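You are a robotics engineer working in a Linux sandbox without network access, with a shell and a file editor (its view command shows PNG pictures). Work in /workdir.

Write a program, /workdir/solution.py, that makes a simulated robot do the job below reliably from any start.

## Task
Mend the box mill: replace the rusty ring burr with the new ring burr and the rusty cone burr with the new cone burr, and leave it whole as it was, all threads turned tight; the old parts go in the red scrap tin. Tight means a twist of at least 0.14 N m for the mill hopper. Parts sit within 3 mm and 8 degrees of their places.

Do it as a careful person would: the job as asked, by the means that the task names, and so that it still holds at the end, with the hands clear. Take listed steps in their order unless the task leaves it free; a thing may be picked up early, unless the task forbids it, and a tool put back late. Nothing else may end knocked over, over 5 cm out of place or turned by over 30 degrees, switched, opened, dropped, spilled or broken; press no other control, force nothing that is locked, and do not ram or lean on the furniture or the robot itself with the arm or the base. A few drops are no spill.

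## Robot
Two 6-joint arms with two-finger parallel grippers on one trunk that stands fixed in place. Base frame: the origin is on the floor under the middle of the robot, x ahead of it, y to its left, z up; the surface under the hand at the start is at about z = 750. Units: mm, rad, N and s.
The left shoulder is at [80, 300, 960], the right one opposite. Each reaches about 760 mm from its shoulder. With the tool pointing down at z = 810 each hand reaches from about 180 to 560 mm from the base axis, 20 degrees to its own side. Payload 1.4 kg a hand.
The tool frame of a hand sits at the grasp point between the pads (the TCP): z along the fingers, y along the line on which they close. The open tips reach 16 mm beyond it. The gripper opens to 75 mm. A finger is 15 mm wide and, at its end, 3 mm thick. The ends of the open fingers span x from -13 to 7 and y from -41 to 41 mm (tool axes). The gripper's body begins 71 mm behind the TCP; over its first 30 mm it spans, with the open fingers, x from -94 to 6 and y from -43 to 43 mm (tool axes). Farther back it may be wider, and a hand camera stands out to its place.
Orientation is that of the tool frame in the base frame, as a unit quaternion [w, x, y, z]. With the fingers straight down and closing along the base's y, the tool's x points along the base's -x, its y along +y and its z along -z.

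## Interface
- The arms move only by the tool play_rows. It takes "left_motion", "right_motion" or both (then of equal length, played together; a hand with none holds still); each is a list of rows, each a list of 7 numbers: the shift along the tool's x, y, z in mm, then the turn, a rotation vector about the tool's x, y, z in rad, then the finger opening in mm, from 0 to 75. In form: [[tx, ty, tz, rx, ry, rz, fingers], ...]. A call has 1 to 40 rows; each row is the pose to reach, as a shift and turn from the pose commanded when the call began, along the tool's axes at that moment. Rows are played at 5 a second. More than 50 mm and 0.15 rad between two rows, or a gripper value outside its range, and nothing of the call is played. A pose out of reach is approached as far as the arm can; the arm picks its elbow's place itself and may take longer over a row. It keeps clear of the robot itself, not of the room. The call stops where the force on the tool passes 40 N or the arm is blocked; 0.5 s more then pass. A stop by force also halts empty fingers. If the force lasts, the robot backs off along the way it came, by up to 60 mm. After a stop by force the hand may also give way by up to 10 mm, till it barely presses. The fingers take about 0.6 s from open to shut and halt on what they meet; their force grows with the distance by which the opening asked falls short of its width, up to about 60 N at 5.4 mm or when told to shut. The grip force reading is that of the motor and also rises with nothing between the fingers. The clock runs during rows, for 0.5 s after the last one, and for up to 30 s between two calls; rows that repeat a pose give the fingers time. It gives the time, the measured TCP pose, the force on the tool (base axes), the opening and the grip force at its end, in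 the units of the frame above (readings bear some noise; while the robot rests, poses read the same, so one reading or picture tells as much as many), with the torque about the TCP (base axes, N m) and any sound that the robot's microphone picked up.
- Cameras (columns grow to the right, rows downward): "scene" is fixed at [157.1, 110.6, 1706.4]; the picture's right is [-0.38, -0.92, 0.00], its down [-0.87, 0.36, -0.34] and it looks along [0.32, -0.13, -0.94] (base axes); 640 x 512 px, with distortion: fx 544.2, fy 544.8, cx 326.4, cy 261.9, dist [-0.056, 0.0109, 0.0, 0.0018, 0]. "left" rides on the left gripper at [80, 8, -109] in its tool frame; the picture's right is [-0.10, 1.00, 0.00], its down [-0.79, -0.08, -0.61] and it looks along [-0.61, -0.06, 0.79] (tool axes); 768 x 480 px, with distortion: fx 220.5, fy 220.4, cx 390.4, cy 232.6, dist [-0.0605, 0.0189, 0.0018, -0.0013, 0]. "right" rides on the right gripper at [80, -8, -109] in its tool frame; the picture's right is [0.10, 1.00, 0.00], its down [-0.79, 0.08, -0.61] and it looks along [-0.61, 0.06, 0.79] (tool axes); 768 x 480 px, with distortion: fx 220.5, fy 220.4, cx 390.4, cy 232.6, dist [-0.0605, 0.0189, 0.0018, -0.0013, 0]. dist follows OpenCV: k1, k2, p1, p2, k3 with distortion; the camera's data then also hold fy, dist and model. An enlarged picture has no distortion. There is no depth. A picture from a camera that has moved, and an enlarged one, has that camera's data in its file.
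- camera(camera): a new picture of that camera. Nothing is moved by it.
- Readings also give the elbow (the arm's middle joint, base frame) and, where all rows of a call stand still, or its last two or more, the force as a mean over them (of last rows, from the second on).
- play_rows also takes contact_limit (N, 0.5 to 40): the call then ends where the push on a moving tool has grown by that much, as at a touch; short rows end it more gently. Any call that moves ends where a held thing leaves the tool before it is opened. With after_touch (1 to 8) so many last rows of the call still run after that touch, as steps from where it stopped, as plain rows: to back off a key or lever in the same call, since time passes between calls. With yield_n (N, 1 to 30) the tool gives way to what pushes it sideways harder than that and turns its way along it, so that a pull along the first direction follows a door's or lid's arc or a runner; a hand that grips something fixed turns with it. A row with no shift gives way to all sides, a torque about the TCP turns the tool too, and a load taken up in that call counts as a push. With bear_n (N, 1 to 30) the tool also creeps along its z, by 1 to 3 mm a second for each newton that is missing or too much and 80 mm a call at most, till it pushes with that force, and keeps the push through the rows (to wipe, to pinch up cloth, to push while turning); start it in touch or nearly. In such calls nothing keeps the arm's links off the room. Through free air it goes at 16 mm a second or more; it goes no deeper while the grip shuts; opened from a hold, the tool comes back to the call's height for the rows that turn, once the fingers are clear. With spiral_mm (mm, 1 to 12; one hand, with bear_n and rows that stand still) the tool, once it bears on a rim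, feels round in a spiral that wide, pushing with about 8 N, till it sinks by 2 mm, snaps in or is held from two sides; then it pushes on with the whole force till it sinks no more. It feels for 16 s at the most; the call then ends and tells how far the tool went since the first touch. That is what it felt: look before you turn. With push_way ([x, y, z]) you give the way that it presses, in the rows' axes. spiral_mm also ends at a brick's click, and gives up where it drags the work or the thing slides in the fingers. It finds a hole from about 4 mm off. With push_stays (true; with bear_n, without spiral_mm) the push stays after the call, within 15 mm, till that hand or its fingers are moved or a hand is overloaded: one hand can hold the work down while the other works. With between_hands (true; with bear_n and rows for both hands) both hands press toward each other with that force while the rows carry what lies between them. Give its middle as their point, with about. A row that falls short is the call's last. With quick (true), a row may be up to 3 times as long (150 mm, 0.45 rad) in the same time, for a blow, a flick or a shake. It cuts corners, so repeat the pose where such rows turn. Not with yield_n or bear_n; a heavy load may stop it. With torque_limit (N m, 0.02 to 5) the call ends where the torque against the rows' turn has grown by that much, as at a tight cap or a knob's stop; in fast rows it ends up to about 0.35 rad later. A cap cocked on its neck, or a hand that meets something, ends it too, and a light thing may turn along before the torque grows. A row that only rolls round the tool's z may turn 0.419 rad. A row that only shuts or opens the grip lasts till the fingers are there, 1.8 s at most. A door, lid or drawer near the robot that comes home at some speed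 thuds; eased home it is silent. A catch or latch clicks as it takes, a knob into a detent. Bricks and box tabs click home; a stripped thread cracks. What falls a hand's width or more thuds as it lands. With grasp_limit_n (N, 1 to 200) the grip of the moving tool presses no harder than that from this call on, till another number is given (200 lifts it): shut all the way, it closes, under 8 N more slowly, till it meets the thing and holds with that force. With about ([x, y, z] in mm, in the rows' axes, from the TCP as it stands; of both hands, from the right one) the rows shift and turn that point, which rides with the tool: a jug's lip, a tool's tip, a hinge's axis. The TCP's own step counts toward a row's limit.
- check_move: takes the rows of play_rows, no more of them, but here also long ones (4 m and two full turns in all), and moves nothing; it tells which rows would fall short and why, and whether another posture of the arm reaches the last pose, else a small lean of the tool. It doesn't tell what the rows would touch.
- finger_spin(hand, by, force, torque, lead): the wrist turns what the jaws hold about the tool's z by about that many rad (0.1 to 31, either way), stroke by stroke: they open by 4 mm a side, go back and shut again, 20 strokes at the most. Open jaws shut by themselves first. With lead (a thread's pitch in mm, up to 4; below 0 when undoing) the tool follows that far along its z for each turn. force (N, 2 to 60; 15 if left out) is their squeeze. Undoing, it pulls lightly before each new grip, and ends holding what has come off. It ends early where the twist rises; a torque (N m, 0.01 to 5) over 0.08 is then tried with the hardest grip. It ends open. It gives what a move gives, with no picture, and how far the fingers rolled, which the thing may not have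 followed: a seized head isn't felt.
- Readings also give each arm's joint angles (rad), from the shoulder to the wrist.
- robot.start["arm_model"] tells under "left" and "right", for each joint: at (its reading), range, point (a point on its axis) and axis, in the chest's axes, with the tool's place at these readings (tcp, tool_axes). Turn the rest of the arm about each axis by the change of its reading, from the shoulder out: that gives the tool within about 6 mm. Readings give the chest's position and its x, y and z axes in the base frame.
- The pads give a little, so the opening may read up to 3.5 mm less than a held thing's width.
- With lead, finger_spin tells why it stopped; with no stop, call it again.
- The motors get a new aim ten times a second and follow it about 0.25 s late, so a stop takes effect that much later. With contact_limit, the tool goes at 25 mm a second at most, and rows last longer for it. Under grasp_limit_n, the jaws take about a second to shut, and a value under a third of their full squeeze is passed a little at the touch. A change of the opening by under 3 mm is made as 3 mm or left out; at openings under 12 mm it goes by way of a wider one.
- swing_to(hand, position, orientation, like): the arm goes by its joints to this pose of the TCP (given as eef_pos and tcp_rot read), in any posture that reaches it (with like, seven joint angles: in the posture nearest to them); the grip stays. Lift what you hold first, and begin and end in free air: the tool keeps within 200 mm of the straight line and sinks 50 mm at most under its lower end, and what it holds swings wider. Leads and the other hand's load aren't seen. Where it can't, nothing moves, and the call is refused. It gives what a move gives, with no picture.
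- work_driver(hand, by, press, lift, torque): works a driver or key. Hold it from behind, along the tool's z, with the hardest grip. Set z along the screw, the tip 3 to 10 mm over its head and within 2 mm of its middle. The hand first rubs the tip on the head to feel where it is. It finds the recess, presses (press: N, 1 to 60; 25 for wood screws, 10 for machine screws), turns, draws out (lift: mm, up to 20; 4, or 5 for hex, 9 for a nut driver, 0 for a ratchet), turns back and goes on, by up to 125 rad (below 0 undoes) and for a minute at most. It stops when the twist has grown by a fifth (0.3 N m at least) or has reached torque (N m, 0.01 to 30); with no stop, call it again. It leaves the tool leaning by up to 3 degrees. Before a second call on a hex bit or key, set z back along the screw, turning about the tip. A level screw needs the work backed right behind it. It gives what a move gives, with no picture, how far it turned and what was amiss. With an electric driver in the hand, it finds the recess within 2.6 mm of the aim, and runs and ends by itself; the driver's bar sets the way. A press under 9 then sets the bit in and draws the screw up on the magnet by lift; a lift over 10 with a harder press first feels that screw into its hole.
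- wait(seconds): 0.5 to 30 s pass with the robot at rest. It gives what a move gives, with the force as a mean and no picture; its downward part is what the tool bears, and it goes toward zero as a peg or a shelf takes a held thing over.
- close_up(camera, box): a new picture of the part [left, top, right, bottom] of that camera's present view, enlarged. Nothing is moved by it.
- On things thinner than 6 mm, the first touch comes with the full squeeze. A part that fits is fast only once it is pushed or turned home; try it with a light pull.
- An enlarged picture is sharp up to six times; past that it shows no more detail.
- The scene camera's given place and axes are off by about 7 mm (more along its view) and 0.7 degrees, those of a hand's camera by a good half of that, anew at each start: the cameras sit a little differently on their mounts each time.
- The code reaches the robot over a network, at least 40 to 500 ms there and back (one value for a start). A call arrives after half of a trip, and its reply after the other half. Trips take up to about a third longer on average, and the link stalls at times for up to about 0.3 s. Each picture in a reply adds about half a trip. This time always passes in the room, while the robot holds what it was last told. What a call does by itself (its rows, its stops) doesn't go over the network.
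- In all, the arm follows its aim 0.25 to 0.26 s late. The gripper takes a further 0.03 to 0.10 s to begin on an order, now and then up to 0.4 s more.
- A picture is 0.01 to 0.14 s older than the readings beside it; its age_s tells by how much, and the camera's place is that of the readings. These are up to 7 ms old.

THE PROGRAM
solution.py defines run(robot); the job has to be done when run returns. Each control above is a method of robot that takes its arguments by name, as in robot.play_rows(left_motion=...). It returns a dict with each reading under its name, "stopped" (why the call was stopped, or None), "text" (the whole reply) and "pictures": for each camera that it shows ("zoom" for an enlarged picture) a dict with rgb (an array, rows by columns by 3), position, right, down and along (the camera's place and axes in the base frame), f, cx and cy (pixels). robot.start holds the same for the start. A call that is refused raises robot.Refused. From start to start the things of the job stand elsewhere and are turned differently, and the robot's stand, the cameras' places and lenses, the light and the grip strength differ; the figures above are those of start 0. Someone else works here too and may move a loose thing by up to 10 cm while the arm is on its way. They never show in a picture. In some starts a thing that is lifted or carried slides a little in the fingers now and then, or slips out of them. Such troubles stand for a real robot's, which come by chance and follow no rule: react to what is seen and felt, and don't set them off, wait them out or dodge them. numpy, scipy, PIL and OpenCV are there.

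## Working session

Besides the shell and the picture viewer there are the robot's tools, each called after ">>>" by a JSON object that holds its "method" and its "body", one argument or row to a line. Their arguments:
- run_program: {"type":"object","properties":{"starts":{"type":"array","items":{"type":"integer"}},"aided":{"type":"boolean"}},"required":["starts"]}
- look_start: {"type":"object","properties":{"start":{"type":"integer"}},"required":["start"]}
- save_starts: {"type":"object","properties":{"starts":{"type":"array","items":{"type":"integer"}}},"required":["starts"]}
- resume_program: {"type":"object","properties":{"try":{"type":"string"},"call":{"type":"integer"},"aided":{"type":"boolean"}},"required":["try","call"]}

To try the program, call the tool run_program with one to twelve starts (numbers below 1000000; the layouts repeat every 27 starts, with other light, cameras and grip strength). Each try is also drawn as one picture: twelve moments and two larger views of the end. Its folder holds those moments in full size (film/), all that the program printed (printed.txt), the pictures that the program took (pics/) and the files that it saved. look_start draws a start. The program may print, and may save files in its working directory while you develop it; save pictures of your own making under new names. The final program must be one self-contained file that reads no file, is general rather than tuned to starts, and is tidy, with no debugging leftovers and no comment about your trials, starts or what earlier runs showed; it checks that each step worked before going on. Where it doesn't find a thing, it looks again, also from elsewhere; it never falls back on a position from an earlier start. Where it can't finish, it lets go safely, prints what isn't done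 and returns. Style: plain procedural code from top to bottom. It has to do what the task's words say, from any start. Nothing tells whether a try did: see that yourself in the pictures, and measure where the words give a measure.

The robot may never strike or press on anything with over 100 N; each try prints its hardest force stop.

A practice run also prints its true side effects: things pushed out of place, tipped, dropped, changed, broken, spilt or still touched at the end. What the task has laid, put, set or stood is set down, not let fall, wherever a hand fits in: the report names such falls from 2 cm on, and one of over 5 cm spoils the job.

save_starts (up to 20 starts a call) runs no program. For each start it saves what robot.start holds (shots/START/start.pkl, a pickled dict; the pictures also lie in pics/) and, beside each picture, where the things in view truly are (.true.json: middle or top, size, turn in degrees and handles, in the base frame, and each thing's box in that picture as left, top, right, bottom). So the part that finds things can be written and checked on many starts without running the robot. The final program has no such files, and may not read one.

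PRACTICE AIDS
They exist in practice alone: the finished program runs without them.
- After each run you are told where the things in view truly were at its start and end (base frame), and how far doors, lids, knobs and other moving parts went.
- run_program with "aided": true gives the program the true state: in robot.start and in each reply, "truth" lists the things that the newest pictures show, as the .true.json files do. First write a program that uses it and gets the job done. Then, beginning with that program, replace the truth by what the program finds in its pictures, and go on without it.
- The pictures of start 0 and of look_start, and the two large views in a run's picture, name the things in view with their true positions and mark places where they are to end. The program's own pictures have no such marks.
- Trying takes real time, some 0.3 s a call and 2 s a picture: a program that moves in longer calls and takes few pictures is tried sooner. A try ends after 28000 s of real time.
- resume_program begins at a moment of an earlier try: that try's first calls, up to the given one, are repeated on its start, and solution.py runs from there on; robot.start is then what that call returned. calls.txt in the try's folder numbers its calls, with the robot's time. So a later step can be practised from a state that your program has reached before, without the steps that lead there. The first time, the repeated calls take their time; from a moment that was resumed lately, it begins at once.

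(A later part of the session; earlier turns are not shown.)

```bash
cd /workdir; ls; wc -l src/*.py dev/*.py; cat src/a_head.py src/b_arm.py
```

```text
dev
m0.png
m1.png
m2.png
m3.png
m4.png
m5.png
pics
runs
sheet.png
shots
solution.py
src
start0
t1.py
v.png
v2.png
   92 src/a_head.py
  128 src/b_arm.py
   80 src/c_edges.py
  150 src/d_fit.py
  117 src/e_shapes.py
   80 src/f_cam.py
   61 src/g_find.py
   24 src/h_room.py
   27 dev/bundle.py
   80 dev/cal1.py
   36 dev/cal2.py
   29 dev/cal3.py
   60 dev/cal4.py
   23 dev/cal5.py
   40 dev/cal6.py
   12 dev/cal7.py
   29 dev/cal8.py
   22 dev/core.py
   33 dev/ds.py
   43 dev/exp.py
   31 dev/fit1.py
   52 dev/fit2.py
   37 dev/fit3.py
   28 dev/fit4.py
   43 dev/fit5.py
   27 dev/fit6.py
   22 dev/fit7.py
   21 dev/harness.py
   48 dev/kin.py
   25 dev/kin0.py
   62 dev/lib0.py
   18 dev/mont.py
   16 dev/runs.py
   19 dev/t2.py
   11 dev/t3.py
   53 dev/vis0.py
 1679 total
"""Mend the box mill: take it apart, change both burrs and build it up again.

Units are mm, rad and N.  A pose is a pair (rotation matrix, position).
"""
import cv2
import numpy as np
from scipy.spatial import ConvexHull
from scipy.spatial.transform import Rotation

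X, Y, Z = np.eye(3)
DEG = np.pi / 180
SIDE = {'left': 1, 'right': -1}
S = {}  # the robot, its newest readings and all that has been measured


class Trouble(Exception):
    """A step did not work out."""


# ---------------------------------------------------------------- geometry

def unit(v):
    return v / (np.linalg.norm(v, axis=-1, keepdims=True) + 1e-12)


def norm(v):
    return float(np.linalg.norm(v))


def rot(v):
    return cv2.Rodrigues(np.asarray(v, float))[0]


def rotvec(R):
    return Rotation.from_matrix(R).as_rotvec()


def wrap(angle, period=2 * np.pi):
    return (angle + period / 2) % period - period / 2


def heading(v):
    return float(np.arctan2(v[1], v[0]))


def level(angle):
    return np.array([np.cos(angle), np.sin(angle), 0.0])


def between(a, b):
    """The shortest rotation that takes direction a to direction b."""
    axis = np.cross(a, b)
    if norm(axis) < 1e-9:
        axis = np.cross(a, [0.6, 0.8, 0.01]) * 1e-9
    return rot(axis / norm(axis) * np.arctan2(norm(axis), a @ b))


def chain(a, b):
    return a[0] @ b[0], a[0] @ b[1] + a[1]


def inverse(a):
    return a[0].T, -a[0].T @ a[1]


def apply(a, points):
    return np.asarray(points, float) @ a[0].T + a[1]


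def shifted(a, v):
    return a[0], a[1] + v


def turned(a, R, pivot):
    return R @ a[0], pivot + R @ (a[1] - pivot)


def gap(a, b):
    """Shift and rotation vector that lead from pose a to pose b."""
    return np.r_[b[1] - a[1], rotvec(b[0] @ a[0].T)]


def nudged(a, step):
    return rot(step[3:]) @ a[0], a[1] + step[:3]


def line(a, b, mm=30.0, rad=0.12):
    step = gap(a, b)
    n = int(max(1, np.ceil(norm(step[:3]) / mm), np.ceil(norm(step[3:]) / rad)))
    return [nudged(a, step * i / n) for i in range(1, n + 1)]


# ---------------------------------------------------------------- the arms

DOWN = np.diag([-1.0, 1.0, -1.0])
WRIST = np.array([44.0, 0.0, 166.3])
LIMITS = np.array([[-2.58, 2.58], [-1.53, 2.05], [0.30, 3.05], [-1.535, 1.535], [0.04, 3.10], [-2.058, 2.058]])


def linkage(hand, q):
    """The places of shoulder, elbow, forearm's end and wrist, and the axes there."""
    s = SIDE[hand]
    R = rot(-s * q[0] * Z)
    points = [np.array([60.0, s * 300, 960]) + 20 * R[:, 0]]
    for angle, link in ((q[1], (0, 0, 264)), (q[2] - np.pi / 2, (245, 0, 60)), (q[3] - np.pi / 2, (0, 0, -74))):
        R = R @ rot(angle * Y)
        points.append(points[-1] + R @ link)
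    return points, R


def forward(hand, q):
    points, R = linkage(hand, q)
    R = R @ rot(SIDE[hand] * (q[4] - np.pi / 2) * X) @ rot(SIDE[hand] * q[5] * Z) @ DOWN
    return R, points[-1] + R @ WRIST


def joints_for(hand, pose):
    """The joint readings at which the tool truly has this pose, or None."""
    s = SIDE[hand]
    w = pose[1] - pose[0] @ WRIST - [60, s * 300, 960]
    M = rot(-heading(w) * Z) @ pose[0] @ DOWN
    pitch, lean, roll = np.arctan2(M[0, 2], M[2, 2]), -np.arcsin(M[1, 2].clip(-1, 1)), np.arctan2(M[1, 0], M[1, 1])
    out, up = np.hypot(w[0], w[1]) - 20 + 74 * np.sin(pitch), w[2] + 74 * np.cos(pitch)
    fore = np.hypot(245, 60)
    c = (out ** 2 + up ** 2 - 264 ** 2 - fore ** 2) / (2 * 264 * fore)
    if abs(c) > 1:
        return None
    shoulder = np.arctan2(out, up) - np.arctan2(fore * np.sqrt(1 - c * c), 264 + fore * c)
    elbow = np.arccos(c) + np.arctan2(60, 245)
    q = np.array([-s * heading(w), shoulder, elbow, pitch - shoulder - elbow + np.pi, s * lean + np.pi / 2, s * roll])
    return q - S['offsets'][hand]


def slack(hand, pose):
    """How far the tightest joint is from its end in this pose; below zero it is out of reach."""
    q = joints_for(hand, pose)
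    return -1.0 if q is None else float(min((q - LIMITS[:, 0]).min(), (LIMITS[:, 1] - q).min()))


def bearing(hand, point):
    return heading(point - np.array([60, SIDE[hand] * 300, 0]))


def pointing(yaw, tilt):
    """Fingers down, the camera behind them as seen along yaw, then tilted forward by tilt."""
    return rot(yaw * Z) @ rot(-tilt * Y) @ DOWN


def reading(hand, name):
    return np.array(S['now'][hand + '_' + name], float)


def joints(hand):
    return np.delete(reading(hand, 'joint angles'), 2)


def opening(hand):
    return float(reading(hand, 'grip_width'))


def read_pose(hand):
    return forward(hand, joints(hand))[0], reading(hand, 'eef_pos')


def tool(hand):
    """Where the tool truly is, as far as its joints' offsets are known."""
    q = joints(hand)
    return shifted(forward(hand, q + S['offsets'][hand]), reading(hand, 'eef_pos') - forward(hand, q)[1])


def act(control, **arguments):
    try:
        reply = getattr(S['robot'], control)(**arguments)
    except S['robot'].Refused as refusal:
        raise Trouble('the robot refused a move (%s)' % refusal)
    if 'left_eef_pos' in reply:
        S['now'] = reply
    return reply


def rows_for(hand, poses, fingers):
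    here = inverse(forward(hand, joints_for(hand, tool(hand))))
    rows = []
    for pose in poses:
        q = joints_for(hand, pose)
        if q is None:
            raise Trouble('a pose is out of reach')
        R, p = chain(here, forward(hand, q))
        rows.append([*map(float, p), *map(float, rotvec(R)), float(fingers)])
    return rows


def follow(hand, poses, **options):
    """Lead the tool through these poses; gives the reply of the last call."""
    for i in range(0, len(poses), 40):
        rows = rows_for(hand, poses[i:i + 40], S['fingers'][hand])
        reply = act('play_rows', **{hand + '_motion': rows}, **options)
        if reply['stopped']:
            break
    return reply


def glide(hand, pose, mm=25.0, rad=0.1, **options):
    return follow(hand, line(tool(hand), pose, mm, rad), **options)


def settle(hand, pose, within=0.6, tries=3):
    """The joints stick a little: ask again for what is missing."""
    for _ in range(tries):
        miss = gap(tool(hand), pose)
        if norm(miss[:3]) < within and norm(miss[3:]) < within * 0.6 * DEG:
            break
        glide(hand, pose)


def set_fingers(hand, width, **options):
    S['fingers'][hand] = width = float(np.clip(width, 0, 75))
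    return act('play_rows', **{hand + '_motion': [[0, 0, 0, 0, 0, 0, width]] * 2}, **options)
```

```bash
cd /workdir; cat src/c_edges.py src/d_fit.py src/e_shapes.py
```

```text
# ---------------------------------------------------------------- edge models

def segment(a, b, n):
    """Points along a straight edge, each with its tangent."""
    a, b = np.array(a, float), np.array(b, float)
    return np.c_[a + np.outer((np.arange(n) + 0.5) / n, b - a), np.tile(unit(b - a), (n, 1))]


def rounded(a, b, n, eye, radius, outward):
    """The outline of a rounded edge whose core runs from a to b."""
    edge = segment(a, b, n)
    across = unit(np.cross(edge[:, 3:], edge[:, :3] - eye))
    edge[:, :3] += radius * across * np.sign(across @ outward)[:, None]
    return edge


def circle(r, z, n, x=0.0):
    a = 2 * np.pi * (np.arange(n) + 0.5) / n
    return np.c_[x + r * np.cos(a), r * np.sin(a), np.full(n, z), -np.sin(a), np.cos(a), np.zeros(n)]


def flanks(r0, z0, r1, z1, n, eye, x=0.0):
    """The two outlines of an upright cylinder or cone."""
    foot = x * X
    ratio = (r0 + (r1 - r0) * (eye[2] - z0) / (z1 - z0)) / (norm((eye - foot)[:2]) + 1e-9)
    if abs(ratio) > 0.97:
        return np.zeros((0, 6))
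    ways = [level(heading(eye - foot) + s * np.arccos(ratio)) for s in (1, -1)]
    return np.vstack([segment(foot + r0 * u + z0 * Z, foot + r1 * u + z1 * Z, n) for u in ways])


def fillet(r, z, radius, n, eye, x=0.0):
    """The outline of a cylinder's rounded top edge; of its bottom edge where radius is below zero."""
    edge = circle(r - abs(radius), z - radius, n, x)
    across = unit(np.cross(edge[:, 3:], eye - edge[:, :3]))
    across *= np.sign((across[:, :2] * (edge[:, :2] - [x, 0])).sum(1))[:, None]
    edge[:, :3] += abs(radius) * across
    return edge[across[:, 2] * radius > 0]


def facing(edge, eye):
    """That side of a circle round the z axis which faces the eye."""
    return edge[((eye[:2] - edge[:, :2]) * edge[:, :2]).sum(1) > 0]


def through(edge, eye, r, z):
    """The points that the eye sees through a round hole at height z."""
    crossing = edge[:, :3] + (eye - edge[:, :3]) * ((z - edge[:, 2]) / (eye[2] - edge[:, 2]))[:, None]
    return edge[np.hypot(crossing[:, 0], crossing[:, 1]) < r - 0.5]


def solid(points):
    planes = ConvexHull(np.array(points, float)).equations
    return np.unique(planes.round(4), axis=0)


def block(xs, ys, zs):
    return solid([[x, y, z] for x in xs for y in ys for z in zs])


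def drum(r0, z0, r1, z1, x=0.0):
    return solid(np.vstack([circle(r0, z0, 20, x), circle(r1, z1, 20, x)])[:, :3])


def hidden(points, eye, solids):
    """Which points the given convex solids hide from the eye."""
    out = np.zeros(len(points), bool)
    for planes in solids:
        start = points @ planes[:, :3].T + planes[:, 3]
        rate = (eye - points) @ planes[:, :3].T + 1e-9
        t = -start / rate
        out |= np.where(rate < 0, t, 0).max(1) < np.where(rate > 0, t, 1).min(1).clip(max=1)
    return out


def in_sight(edges, eye, solids):
    edges = np.vstack(edges)
    return edges[~hidden(edges[:, :3], eye, solids)]


# ---------------------------------------------------------------- fitting models to pictures

def contrast(rgb):
    """Brightness and warmth, evened out for the light; colour counts most, since glints have none."""
    img = cv2.GaussianBlur(rgb.astype(np.float32), (0, 0), 0.8)
    light = cv2.GaussianBlur(img.mean(2), (0, 0), 6)[..., None]
    return np.dstack([0.6 * img.mean(2), 1.5 * (img[..., 0] - img[..., 2])]) * (110 / (light + 30))


def as_picture(data):
    """A picture with its camera's pose (columns right, down, along) and a smoothed copy."""
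    axes = np.array([data['right'], data['down'], data['along']], float).T
    pic = {key: data[key] for key in ('rgb', 'f', 'cx', 'cy')}
    pic.update(pose=(Rotation.from_matrix(axes).as_matrix(), np.array(data['position'], float)),
               fy=data.get('fy', data['f']), dist=data.get('dist'), blockers=[],
               img=contrast(data['rgb']))
    return pic


def project(pic, points):
    c = apply(inverse(pic['pose']), np.atleast_2d(points))
    x, y = (c[:, :2] / c[:, 2:].clip(min=1)).T
    if pic['dist'] is not None:
        k1, k2, p1, p2, k3 = pic['dist']
        r2 = (x * x + y * y).clip(max=6)
        g = 1 + k1 * r2 + k2 * r2 ** 2 + k3 * r2 ** 3
        x, y = x * g + 2 * p1 * x * y + p2 * (r2 + 2 * x * x), y * g + p1 * (r2 + 2 * y * y) + 2 * p2 * x * y
    return np.c_[pic['cx'] + pic['f'] * x, pic['cy'] + pic['fy'] * y]


def px_per_mm(pic, point):
    return pic['f'] / max(30.0, (point - pic['pose'][1]) @ pic['pose'][0][:, 2])


def seen(pic, points, border=4):
    """Which points lie within the picture and aren't hidden by the hand or what it holds."""
    uv = project(pic, points)
    ok = ((uv > border) & (uv < np.array(pic['rgb'].shape[1::-1]) - 1 - border)).all(1)
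    for frame, solids in pic['blockers']:
        ok &= ~hidden(apply(inverse(frame), points), apply(inverse(frame), pic['pose'][1]), solids)
    return ok


def outline(pic, shape, pose):
    """The model's visible edge points, their pixels and the normals there."""
    edges = shape(apply(inverse(pose), pic['pose'][1]))
    edges = edges[seen(pic, apply(pose, edges[:, :3]))]
    points = apply(pose, edges[:, :3])
    uv = project(pic, points)
    along = unit(project(pic, points + 0.1 * edges[:, 3:] @ pose[0].T) - uv)
    return points, uv, np.c_[-along[:, 1], along[:, 0]]


def sample(img, uv):
    uv = uv.astype(np.float32)
    return cv2.remap(img, uv[..., 0], uv[..., 1], cv2.INTER_LINEAR, borderMode=cv2.BORDER_REPLICATE)


def nearest_edges(pic, uv, normals, width, window):
    """For each point, the way along its normal to the likeliest edge, and how clear that edge is."""
    reach = int(max(2.5 * width, window)) + 3
    steps = np.arange(-reach, reach + 1.0)
    rays = uv[:, None] + normals[:, None] * steps[:, None]
    along = np.c_[-normals[:, 1], normals[:, 0]][:, None]
    profile = sum(sample(pic['img'], rays + k * along) for k in (-4, -2, 0, 2, 4)) / 5
    slope = np.linalg.norm(profile[:, 2:] - profile[:, :-2], axis=2) / 2
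    left, mid, right = slope[:, :-2], slope[:, 1:-1], slope[:, 2:]
    peaks = ((mid > left) & (mid >= right)) * mid
    k = (peaks * np.exp(-0.5 * (steps[2:-2] / width) ** 2)).argmax(1)
    i = np.arange(len(k))
    a, b, c = left[i, k], mid[i, k], right[i, k]
    way = steps[2:-2][k] + (0.5 * (a - c) / np.minimum(a - 2 * b + c, -1e-6)).clip(-0.5, 0.5)
    return way, np.sqrt(peaks[i, k] / (mid.max(1) + 1e-3)) * b ** 2 / (b ** 2 + 9)


def stiffness(shift, turn, axes=np.eye(3)):
    """Inverse covariance of a pose with these spreads (mm, degrees) along the given axes."""
    out = np.zeros((6, 6))
    out[:3, :3] = axes @ np.diag(np.ones(3) / np.square(shift)) @ axes.T
    out[3:, 3:] = axes @ np.diag(np.ones(3) / np.square(np.array(turn) * DEG)) @ axes.T
    return out


def fit(pics, shape, pose, prior, widths=(2.0, 1.4, 1.0, 0.6, 0.4, 0.3, 0.3), anchor=None):
    """Draw the model onto the pictures' edges.  Gives the pose, its inverse covariance
    and the share of the model's visible edges that the pictures bear out."""
    anchor = pose if anchor is None else anchor
    for width in widths:
        rows, ways, weights, spreads = [], [], [], []
        for pic in pics:
            points, uv, normals = outline(pic, shape, pose)
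            if len(points) < 5:
                continue
            scale = px_per_mm(pic, points.mean(0))
            spread = max(1.3, width * scale)
            way, weight = nearest_edges(pic, uv, normals, spread, 2.5 * scale)
            push = np.array([((project(pic, points + 0.01 * e) - uv) * normals).sum(1) for e in (X, Y, Z)]).T * 100
            rows.append(np.c_[push, np.cross(points - pose[1], push)])
            ways.append(way)
            weights.append(weight)
            spreads.append(np.full(len(way), 0.4 * spread))
        if not rows:
            return pose, np.zeros((6, 6)), 0.0
        rows, ways, weights, spreads = map(np.concatenate, (rows, ways, weights, spreads))
        step, pull = np.zeros(6), prior @ gap(pose, anchor)
        for _ in range(5):
            miss = (ways - rows @ step) / spreads
            trust = weights / (1 + miss ** 2) / (2.5 * spreads) ** 2
            info = (rows.T * trust) @ rows
            step = np.linalg.solve(info + prior, (rows.T * trust) @ ways + pull)
        pose = nudged(pose, step)
    return pose, info, float((weights / (1 + (miss / 2) ** 4)).sum() / max(len(miss), 30))


def edge_maps(img, scale, border):
    """For twelve directions, how much each pixel of the shrunken picture looks like such an edge."""
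    small = cv2.resize(img, None, fx=scale, fy=scale, interpolation=cv2.INTER_AREA)
    gx, gy = cv2.Sobel(small, -1, 1, 0) / 8, cv2.Sobel(small, -1, 0, 1) / 8
    full = np.sqrt((gx ** 2 + gy ** 2).sum(2))
    maps = []
    for k in range(12):
        part = np.linalg.norm(gx * np.cos(k * 15 * DEG) + gy * np.sin(k * 15 * DEG), axis=2)
        score = (part / (full + 1e-3)) ** 6 * full / (full + 6)
        maps.append(np.pad(cv2.GaussianBlur(score.astype(np.float32), (0, 0), 0.7), border))
    return maps


def seek(pics, shape, poses, reach, grain=1.0, plane=np.eye(3)):
    """Slide each pose by up to reach along the plane's first two axes; gives (score, pose), the best first."""
    middle = np.mean([pose[1] for pose in poses], axis=0)
    steps = np.linspace(-reach, reach, 2 * int(reach / grain) + 3)
    shifts = np.dstack(np.meshgrid(steps, steps)).reshape(-1, 2) @ plane[:, :2].T
    votes, counts = np.zeros((len(poses), len(shifts))), np.zeros(len(poses))
    for pic in pics:
        scale = min(1.0, 1 / (grain * px_per_mm(pic, middle)))
        r = int(1.5 * reach * px_per_mm(pic, middle) * scale) + 2
        maps = edge_maps(pic['img'], scale, r + 1)
        for i, pose in enumerate(poses):
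            points, uv, normals = outline(pic, shape, pose)
            if len(points) < 5:
                continue
            total = np.zeros((2 * r + 1, 2 * r + 1), np.float32)
            kinds = np.rint(np.arctan2(normals[:, 1], normals[:, 0]) / (15 * DEG)).astype(int) % 12
            for (u, v), k in zip(np.rint((uv + 0.5) * scale + 0.5).astype(int), kinds):
                total += maps[k][v:v + 2 * r + 1, u:u + 2 * r + 1]
            moved = (project(pic, points.mean(0) + shifts) - project(pic, points.mean(0))) * scale
            votes[i] += sample(total, moved[None] + r)[0] * (abs(moved).max(1) <= r)
            counts[i] += len(points)
    scores = votes.max(1) / counts.clip(min=max(30, 0.5 * counts.max()))
    return [(scores[i], shifted(poses[i], shifts[votes[i].argmax()])) for i in np.argsort(-scores)]
# ---------------------------------------------------------------- the things' shapes

def finger_edges(opening):
    def shape(eye):
        edges = []
        for s in (1, -1):
            for (x0, y0, z0), (x1, y1, z1), n in (((3.5, 0, 15.9), (-6.4, 0, 15.9), 12),
                                                  ((-8.7, 0, 14), (-37.4, 0, -28), 24),
                                                  ((6.6, 2.25, 14), (6.45, 5.9, -6), 20),
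                                                  ((6.4, 7.1, -12), (6.8, 18.4, -40), 20)):
                edges.append(segment([x0, s * (opening / 2 + y0), z0], [x1, s * (opening / 2 + y1), z1], n))
        return np.vstack(edges)
    return shape


def hand_solids(opening):
    """The fingers and the gripper's body in the tool frame, a little oversize."""
    slices = ((17, -8.5, 3), (-9, -26, 7.8), (-71, -68, 33))
    solids = [block((-95, 8), (-75, 75), (-160, -68))]
    for s in (1, -1):
        for pair in (slices[:2], slices[1:]):
            solids.append(solid([[x, s * (opening / 2 + y), z]
                                 for z, back, out in pair for x in (back, 7.8) for y in (-0.6, out)]))
    return solids


def ring_edges(eye):
    top, mouth, foot, throat = circle(20.75, 20, 60), circle(16.55, 20, 60), circle(20.75, 1.2, 30), circle(13.6, 0, 30)
    sides = flanks(20.75, 3, 20.75, 18, 5, eye)
    if eye[2] > 22:
        return np.vstack([top, mouth, facing(foot, eye), through(throat, eye, 16.55, 20), sides])
    if eye[2] < -2:
        return np.vstack([facing(top, eye), circle(19.6, 0, 60), circle(13.6, 0, 60), sides])
    return np.vstack([facing(top, eye), facing(foot, eye), sides])


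def cone_edges(eye):
    top, foot = circle(7.85, 34, 40), circle(11.6, 0, 20)
    sides = [flanks(7.85, 20, 7.85, 33, 6, eye), flanks(12, 1, 8.7, 16, 6, eye)]
    if eye[2] > 36:
        return np.vstack([top, circle(3.33, 34, 20), facing(foot, eye), *sides])
    if eye[2] < -2:
        return np.vstack([facing(top, eye), circle(11.6, 0, 40), circle(3.33, 0, 20), *sides])
    return np.vstack([facing(top, eye), facing(foot, eye), *sides])


def hopper_edges(eye):
    return np.vstack([circle(29, 50, 60), circle(25.76, 50, 60), circle(7.9, 50, 16), flanks(29, 3, 29, 47, 12, eye),
                      facing(circle(29, 0, 40), eye)])


def crank_edges(eye):
    edges = [fillet(9.9, 19.6, 2.4, 40, eye), flanks(9.9, 4, 9.9, 17, 10, eye), facing(circle(9.9, 0, 24), eye),
             fillet(10.85, 29.9, 5.1, 30, eye, 67), flanks(10.85, 13, 10.85, 24, 8, eye, 67)]
    for y in (4.85, -4.85):
        z = 0.4 if eye[1] / y > 1 else 3.4
        edges.append(segment([13, y, z], [57, y, z], 24))
    return in_sight(edges, eye, [drum(9, 1, 9, 17), block((0, 74), (-4.3, 4.3), (0.8, 3)), drum(9.5, 8, 9.5, 26, 67)])


# For each part: its edges, the room it takes, its radius, its height and the height of its foot in the mill.
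PARTS = {
    'ring': dict(edges=ring_edges, solids=[drum(21.5, -0.5, 21.5, 20.5)], radius=20.75, height=20, home=85),
    'cone': dict(edges=cone_edges, solids=[drum(12.5, -0.5, 8.7, 19), drum(8.5, 18, 8.5, 34.5)],
                 radius=7.85, height=34, home=85),
    'hopper': dict(edges=hopper_edges, solids=[drum(30, -0.5, 30, 50.5)], radius=29, height=50, home=85),
    'crank': dict(edges=crank_edges, radius=9.9, height=20, home=141,
                  solids=[drum(10.7, -0.5, 10.7, 20.5), block((0, 75), (-5.7, 5.7), (-0.5, 4.5)), drum(11.7, 4, 11.7, 30.5, 67)])}
ORDER = ['ring', 'cone', 'hopper', 'crank']
BOX_SOLIDS = [block((-49.3, 49.3), (-49.3, 49.3), (76.5, 78.2)), block((-46, 46), (-46, 46), (8, 74))]


def raised(planes, z):
    return np.c_[planes[:, :3], planes[:, 3] - planes[:, 2] * z]


def slab_edges(eye, length, width, low, high, radius, corner):
    """The outline of a flat box with rounded edges."""
    edges = []
    for k in range(4):
        u, v = level(k * np.pi / 2), level((k + 1) * np.pi / 2)
        half, span = np.roll([length / 2, width / 2], k)
        near = eye @ u > half
        core = (half - radius) * u + (low + radius if near else high - radius) * Z
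        edges.append(rounded(core - (span - corner) * v, core + (span - corner) * v, 24, eye, radius, u - Z if near else u + Z))
    return np.vstack(edges)


def board_edges(eye):
    return slab_edges(eye, 140, 90, 0, 16, 2.5, 5)


def tin_edges(eye):
    return slab_edges(eye, 150, 120, 0, 28, 2.5, 16)


def mill_edges(stage):
    """The edges of the mill with the first so many parts on it, but for the burrs and the crank."""
    solids = BOX_SOLIDS + [drum(2.6, 86, 2.6, 149)]
    solids += [raised(planes, PARTS[name]['home']) for name in ORDER[:stage] if name != 'hopper'
               for planes in PARTS[name]['solids']]
    if stage > 2:
        solids = BOX_SOLIDS + [drum(28.4, 85, 28.4, 134.7)] + solids[6:]

    def shape(eye):
        edges = [slab_edges(eye, 102.1, 102.1, 75.05, 79.65, 1.5, 4), slab_edges(eye, 108, 108, 2.95, 13.05, 1.5, 7)]
        if stage > 2:
            edges += [circle(29, 135, 60), circle(25.76, 135, 60), flanks(29, 88, 29, 132, 12, eye)]
        else:
            edges += [circle(25.3, 93.3, 60)] + [circle(21.05, 93.3, 60)] * (stage == 0)
        if stage < 4:
            edges += [flanks(2.97, (105, 112, 124, 138)[stage], 2.97, 149, 14, eye), circle(1.8, 151.4, 8)]
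        return in_sight(edges, eye, solids)
    return shape


whole_mill = mill_edges(4)
```

```bash
cd /workdir; cat src/f_cam.py src/g_find.py src/h_room.py; cat dev/core.py dev/harness.py dev/bundle.py
```

```text
# ---------------------------------------------------------------- taking pictures

IDENTITY = (np.eye(3), np.zeros(3))


def mounted(camera, pic):
    """Give a hand camera's picture the measured mount, and mask the hand in it."""
    if camera in SIDE:
        here = tool(camera)
        pic['pose'] = chain(here, S['mount'][camera])
        pic['blockers'] = [(here, hand_solids(opening(camera)))]
        if S['held'][camera]:
            name, in_hand = S['held'][camera]
            pic['blockers'].append((chain(here, in_hand), PARTS[name]['solids']))
    return pic


def picture(camera):
    return mounted(camera, as_picture(act('camera', camera=camera)['pictures'][camera]))


def close_up(camera, point, half):
    """An enlarged picture that takes in half a width of so many mm round the point."""
    view = mounted(camera, dict(S['views'][camera]))
    rows, columns = view['rgb'].shape[:2]
    slant = unit(point - view['pose'][1]) @ view['pose'][0][:, 2]
    reach = np.clip(half * px_per_mm(view, point) / max(slant, 0.5), rows / 12, rows / 2) * np.array([columns / rows, 1])
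    middle = np.clip(project(view, point)[0], reach, [columns, rows] - reach)
    box = [int(round(v)) for v in (*(middle - reach), *(middle + reach))]
    return mounted(camera, as_picture(act('close_up', camera=camera, box=box)['pictures']['zoom']))


def measure_mount(hand):
    """Find the camera's true place on the hand from its view of the open fingers."""
    pic = close_up(hand, tool(hand)[1], 40)
    pic['pose'], pic['blockers'] = S['mount'][hand], []
    shape, axes = finger_edges(opening(hand)), pic['pose'][0]
    guesses = seek([pic], shape, [shifted(IDENTITY, d * axes[:, 2]) for d in range(-16, 17, 2)], 14, 0.5, axes)
    fits = [fit([pic], shape, guess, stiffness(4, 0.3), (1, 0.7, 0.5, 0.3, 0.3, 0.2), IDENTITY) for _, guess in guesses[:3]]
    pose, _, score = max(fits, key=lambda result: result[2])
    dbg('mount', hand, score, gap(IDENTITY, pose)[:3])
    if score > 0.7:
        S['mount'][hand] = chain(inverse(pose), S['mount'][hand])
    return score > 0.7


def lever_arms(hand, q):
    return np.array([gap(forward(hand, q), forward(hand, q + 1e-5 * e)) for e in np.eye(6)]).T / 1e-5


def solve_offsets(hand, sightings, mill):
    """The joints' offsets and the mill's pose that best explain several sightings of the mill.
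    A sighting holds the joint readings and the tool's pose in the mill's frame."""
    offsets, start = np.zeros(6), mill
    prior = 1 / np.square([0.8 * DEG, 1.5 * DEG, 1.5 * DEG, 3 * DEG, 2 * DEG, 3 * DEG, 30, 30, 1.5, 10 * DEG])
    for _ in range(4):
        normal = np.diag(prior)
        pull = -prior * np.r_[offsets, gap(start, mill)[[0, 1, 2, 5]]]
        for q, in_mill in sightings:
            seen_at = chain(mill, in_mill)
            ease = np.zeros((6, 4))
            ease[:3, :3], ease[:, 3] = np.eye(3), np.r_[np.cross(Z, seen_at[1] - mill[1]), Z]
            weight = stiffness(1 + norm(in_mill[1]) ** 2 / 1e5, 0.25)
            rows = np.c_[lever_arms(hand, q + offsets), -ease]
            normal += rows.T @ weight @ rows
            pull += rows.T @ weight @ gap(forward(hand, q + offsets), seen_at)
        step = np.linalg.solve(normal, pull)
        offsets, mill = offsets + step[:6], nudged(mill, np.r_[step[6:9], 0, 0, step[9]])
    return offsets, mill


def begin(robot):
    S.clear()
    S.update(robot=robot, now=robot.start, offsets={hand: np.zeros(6) for hand in SIDE},
             views={name: as_picture(data) for name, data in robot.start['pictures'].items()})
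    S['fingers'] = {hand: 75.0 for hand in SIDE}
    S['held'] = {hand: None for hand in SIDE}
    S['mount'] = {hand: chain(inverse(read_pose(hand)), S['views'][hand]['pose']) for hand in SIDE}


# ---------------------------------------------------------------- finding the big things

TABLE = 750.0
GRID = np.dstack([*np.mgrid[40:760:4, -720:720:4], np.zeros((180, 360))])


def top_view(pic, z):
    """The picture laid flat on the plane at height z: the shares of red, green and blue,
    the brightness against the usual, and what is in view."""
    points = (GRID + z * Z).reshape(-1, 3)
    rgb = sample(pic['rgb'].astype(np.float32), project(pic, points).reshape(180, 360, 2)) + 1
    in_view = seen(pic, points).reshape(180, 360)
    total = rgb.sum(2)
    return (*np.moveaxis(rgb, 2, 0) / total, total / np.median(total[in_view]), in_view)


def likely_places(pic, name, count=4):
    """Where a patch of the thing's colour stands out from its surroundings."""
    z = TABLE + {'tin': 14, 'board': 16, 'mill': 80}[name]
    r, g, b, light, in_view = top_view(pic, z)
    likeness = {'tin': (r - g - 1.5 * (g - b) - 0.05) / 0.15,
                'board': np.minimum((2 * g - r - b + 0.03) / 0.04, (g - b - 0.04) / 0.04) * (light - 0.7).clip(0, 0.4) / 0.4,
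                'mill': np.minimum((b - r + 0.1) / 0.06, (1.5 - light) / 0.5)}[name].clip(0, 1) * in_view
    score = cv2.blur(likeness, (24, 24)) - cv2.blur(likeness, (48, 48))
    places = []
    for _ in range(count):
        peak = GRID[np.unravel_index(score.argmax(), score.shape)]
        if score.max() > 0.1:
            places.append(peak + TABLE * Z)
        score[np.linalg.norm(GRID - peak, axis=2) < 70] = 0
    return places


def big_shape(name):
    return {'tin': tin_edges, 'board': board_edges}.get(name) or mill_edges(S['stage'])


def match(pic, shape, guesses, reach, prior, grain=1.5):
    """The best fit among the guesses, each slid by up to reach: pose, inverse covariance, score."""
    widths = grain * np.array([2, 2, 1.4, 1.4, 1, 0.7, 0.4, 0.3, 0.2, 0.2])
    fits = [fit([pic], shape, pose, prior, widths) for _, pose in seek([pic], shape, guesses, reach, grain)[:4]]
    return max(fits, key=lambda result: result[2])


def in_view(pic, shape, pose):
    """The share of the model's outline that the picture takes in."""
    return seen(pic, apply(pose, shape(apply(inverse(pose), pic['pose'][1]))[:, :3])).mean()


def spot_thing(pic, name):
    """The mill, the tin or the board in a wide picture, or None."""
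    shape = big_shape(name)
    for place in likely_places(pic, name):
        ray = place - pic['pose'][1]
        guesses = [(rot(yaw * DEG * Z), place + depth * ray)
                   for yaw in range(0, 90 if name == 'mill' else 180, 9) for depth in (-0.08, 0, 0.08)]
        pose, _, score = match(pic, shape, guesses, 45, stiffness(30, [3, 3, 6]), 2)
        dbg('  spot', name, place, score, pose[1], pose[0][:2, 2] / DEG, in_view(pic, shape, pose))
        if score > 0.7 and in_view(pic, shape, pose) > 0.7 and abs(pose[1][2] - TABLE) < 50 and pose[0][2, 2] > 0.98:
            return pose
    return None
# ---------------------------------------------------------------- keeping clear

def hand_balls(width):
    """The hand as balls (x, y, z, radius) in the tool frame; all but the fingertips have a margin."""
    balls = [(x, y, z, 17) for x in (-84, -57, -31, -4) for y in (-32, -11, 11, 32) for z in (-82, -94)]
    balls += [(-44, 0, -125, 36), (-44, 0, -160, 36), (10, 0, -135, 12), (35, 0, -130, 12), (60, 0, -125, 12), (88, 0, -119, 27)]
    for z, back, thick in ((14.5, -7.5, 3), (12.5, -9.7, 3), (9, -12, 3.6), (4, -15.5, 4.6), (-2, -19.6, 6), (-10, -25, 8),
                           (-20, -32, 12), (-33, -43, 18), (-48, -62, 24), (-62, -88, 28)):
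        front = 5.5 if z > 14 else 7
        for x in np.linspace(back + thick / 2, front - thick / 2, 5):
            balls += [(x, s * (width + thick) / 2, z, thick / 2) for s in (1, -1)]
    return np.array(balls, float)


def arm_balls(hand, q):
    (shoulder, elbow, fore, wrist), R = linkage(hand, q)
    middles = [elbow + (fore - elbow) * k / 5 for k in range(6)] + [wrist, wrist + 55 * R[:, 0]]
    return np.c_[np.array(middles), np.full(8, 44)]


def depth(balls, pose, solids):
    """How far the balls are from the nearest of these solids, at least."""
    local = apply(inverse(pose), balls[:, :3])
    return min(((local @ planes[:, :3].T + planes[:, 3]).max(1) - balls[:, 3]).min() for planes in solids)
import glob as _g,os as _o
for _f in sorted(_g.glob('/workdir/src/*.py')):
    if not _o.path.basename(_f).startswith('z'): exec(compile(open(_f).read(),_f,'exec'))
np.set_printoptions(precision=2,suppress=True,linewidth=200)
def draw(pic,shape,pose,img=None,col=(0,255,0)):
    im=np.ascontiguousarray(pic['rgb']).copy() if img is None else img
    for u,v in outline(pic,shape,pose)[1]: cv2.circle(im,(int(u*16),int(v*16)),14,col,-1,cv2.LINE_AA,4)
    return im
def dbg(*a):
    print(*[np.round(x,2) if isinstance(x,(float,np.floating,np.ndarray)) else x for x in a])
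def show(h,tag=''):
    R,p=tool(h);r=S['now'];print(tag,f"[{getattr(S['robot'],'n',0)}] t",r['time_s'],'p',np.round(p,1),'yaw',round(heading(np.cross(R[:,1],Z))/DEG,1),'F',r[h+'_contact_force'],'T',r[h+'_torque'],'w',r[h+'_grip_width'],r[h+'_grasp_force'])
def tr(*names):
    for n in names:
        t=S['robot'].truth.get(n)
        if t: print('     truth',n,t['centre'],t['yaw'],t['tilt'])
def keep(name):
    import pickle
    pickle.dump({k:v for k,v in S.items() if k not in('robot','now')},open('/workdir/dev/'+name+'.state','wb'));print('KEPT',name,'at call',S['robot'].n)
def restore(robot,name):
    import pickle
    S.clear();S.update(pickle.load(open('/workdir/dev/'+name+'.state','rb')));S['robot']=robot;S['now']=robot.start;S.setdefault('held',{'left':None,'right':None})
import pickle,sys,time,numpy as np
np.set_printoptions(precision=2,suppress=True,linewidth=200)
class Logged:
    def __init__(s,robot,quiet=True):
        s.r=robot;s.start=robot.start;s.Refused=robot.Refused;s.n=0
        s.f=open('log.pkl','wb');pickle.dump(('start',{},robot.start),s.f);s.truth={}
        s.note(robot.start)
        if quiet: sys.stdout=open('out.txt','w',buffering=1)
    def note(s,r):
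        for t in r.get('truth',[]):
            if 'centre' in t: s.truth[t['name']]=t
    def __getattr__(s,name):
        def f(**k):
            s.n+=1
            r=getattr(s.r,name)(**k);s.note(r)
            r2=dict(r);r2['pictures']={c:{a:b for a,b in p.items() if a!='rgb'} for c,p in r.get('pictures',{}).items()}
            pickle.dump((name,k,r2),s.f);s.f.flush()
            ex=[l for l in r['text'].split('\n') if not l.startswith(('left_','right_','chest','time_s','left joints','right joints','taken','truth')) and 'an f, cx' not in l]
            if ex and name!='check_move': print(f'   [{s.n}] {name}>',' | '.join(ex)[:400])
            return r
        return f
from core import *
def bundle(views,mk,G,names,reps=8,widths=None,prior=None,verbose=True):
    """views: list of [pics,pose]; mk(G)(eye)->(edges, visible mask, tags) with fixed point count per eye"""
    N=len(names)
    for rep in range(reps):
        H=np.eye(N)*1e-2;g=np.zeros(N);parts=[];res={}
        wd=widths[rep] if widths else (1.0 if rep<3 else .4)
        for v in views:
            pics,pose=v[:2];A=[];B=[];b=[];W=[];TG=[]
            for pic in pics:
                eye=apply(inverse(pose),pic['pose'][1]);E,ok,tag=mk(G,eye);ok=ok&seen(pic,apply(pose,E[:,:3]));E=E[ok];P=apply(pose,E[:,:3]);uv=project(pic,P)
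                if len(P)<5: continue
                t=unit(project(pic,P+.1*E[:,3:]@pose[0].T)-uv);n=np.c_[-t[:,1],t[:,0]];sc=px_per_mm(pic,P.mean(0));sp=max(1.3,wd*sc)
                d,w=nearest_edges(pic,uv,n,sp,2.5*sc)
                push=np.array([((project(pic,P+.01*e)-uv)*n).sum(1) for e in(X,Y,Z)]).T*100
                B.append(np.c_[push,np.cross(P-pose[1],push)]/sc)
                A.append(np.array([((project(pic,apply(pose,mk({**G,k:G[k]+1e-3},eye)[0][ok,:3]))-uv)*n).sum(1)/1e-3 for k in names]).reshape(N,len(P)).T/sc);b.append(d/sc);W.append(w/(1+(d/sp/.5)**2));TG.append(tag[ok])
            A,B,b,W,TG=map(np.concatenate,(A,B,b,W,TG))
            for t in set(TG): res.setdefault(str(t),[]).extend(abs(b[TG==t]))
            Hb=(B.T*W)@B+(np.diag([1e-3]*3+[1]*3) if prior is None else prior);Hab=(A.T*W)@B;gb=(B.T*W)@b;K=Hab@np.linalg.inv(Hb)
            H+=(A.T*W)@A-K@Hab.T;g+=(A.T*W)@b-K@gb;parts.append((Hb,Hab,gb))
        x=np.linalg.solve(H,g)
        for k,xx in zip(names,x): G[k]+=xx
        for v,(Hb,Hab,gb) in zip(views,parts): v[1]=nudged(v[1],np.linalg.solve(Hb,gb-Hab.T@x))
    if verbose: print({k:round(float(G[k]),2) for k in names},'\n  res',{k:round(float(np.median(v)),2) for k,v in res.items()})
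def pack(items,eye,solids):
    E=np.vstack([e for t,e in items]);return E,~hidden(E[:,:3],eye,solids),np.hstack([[t]*len(e) for t,e in items if len(e)])
```

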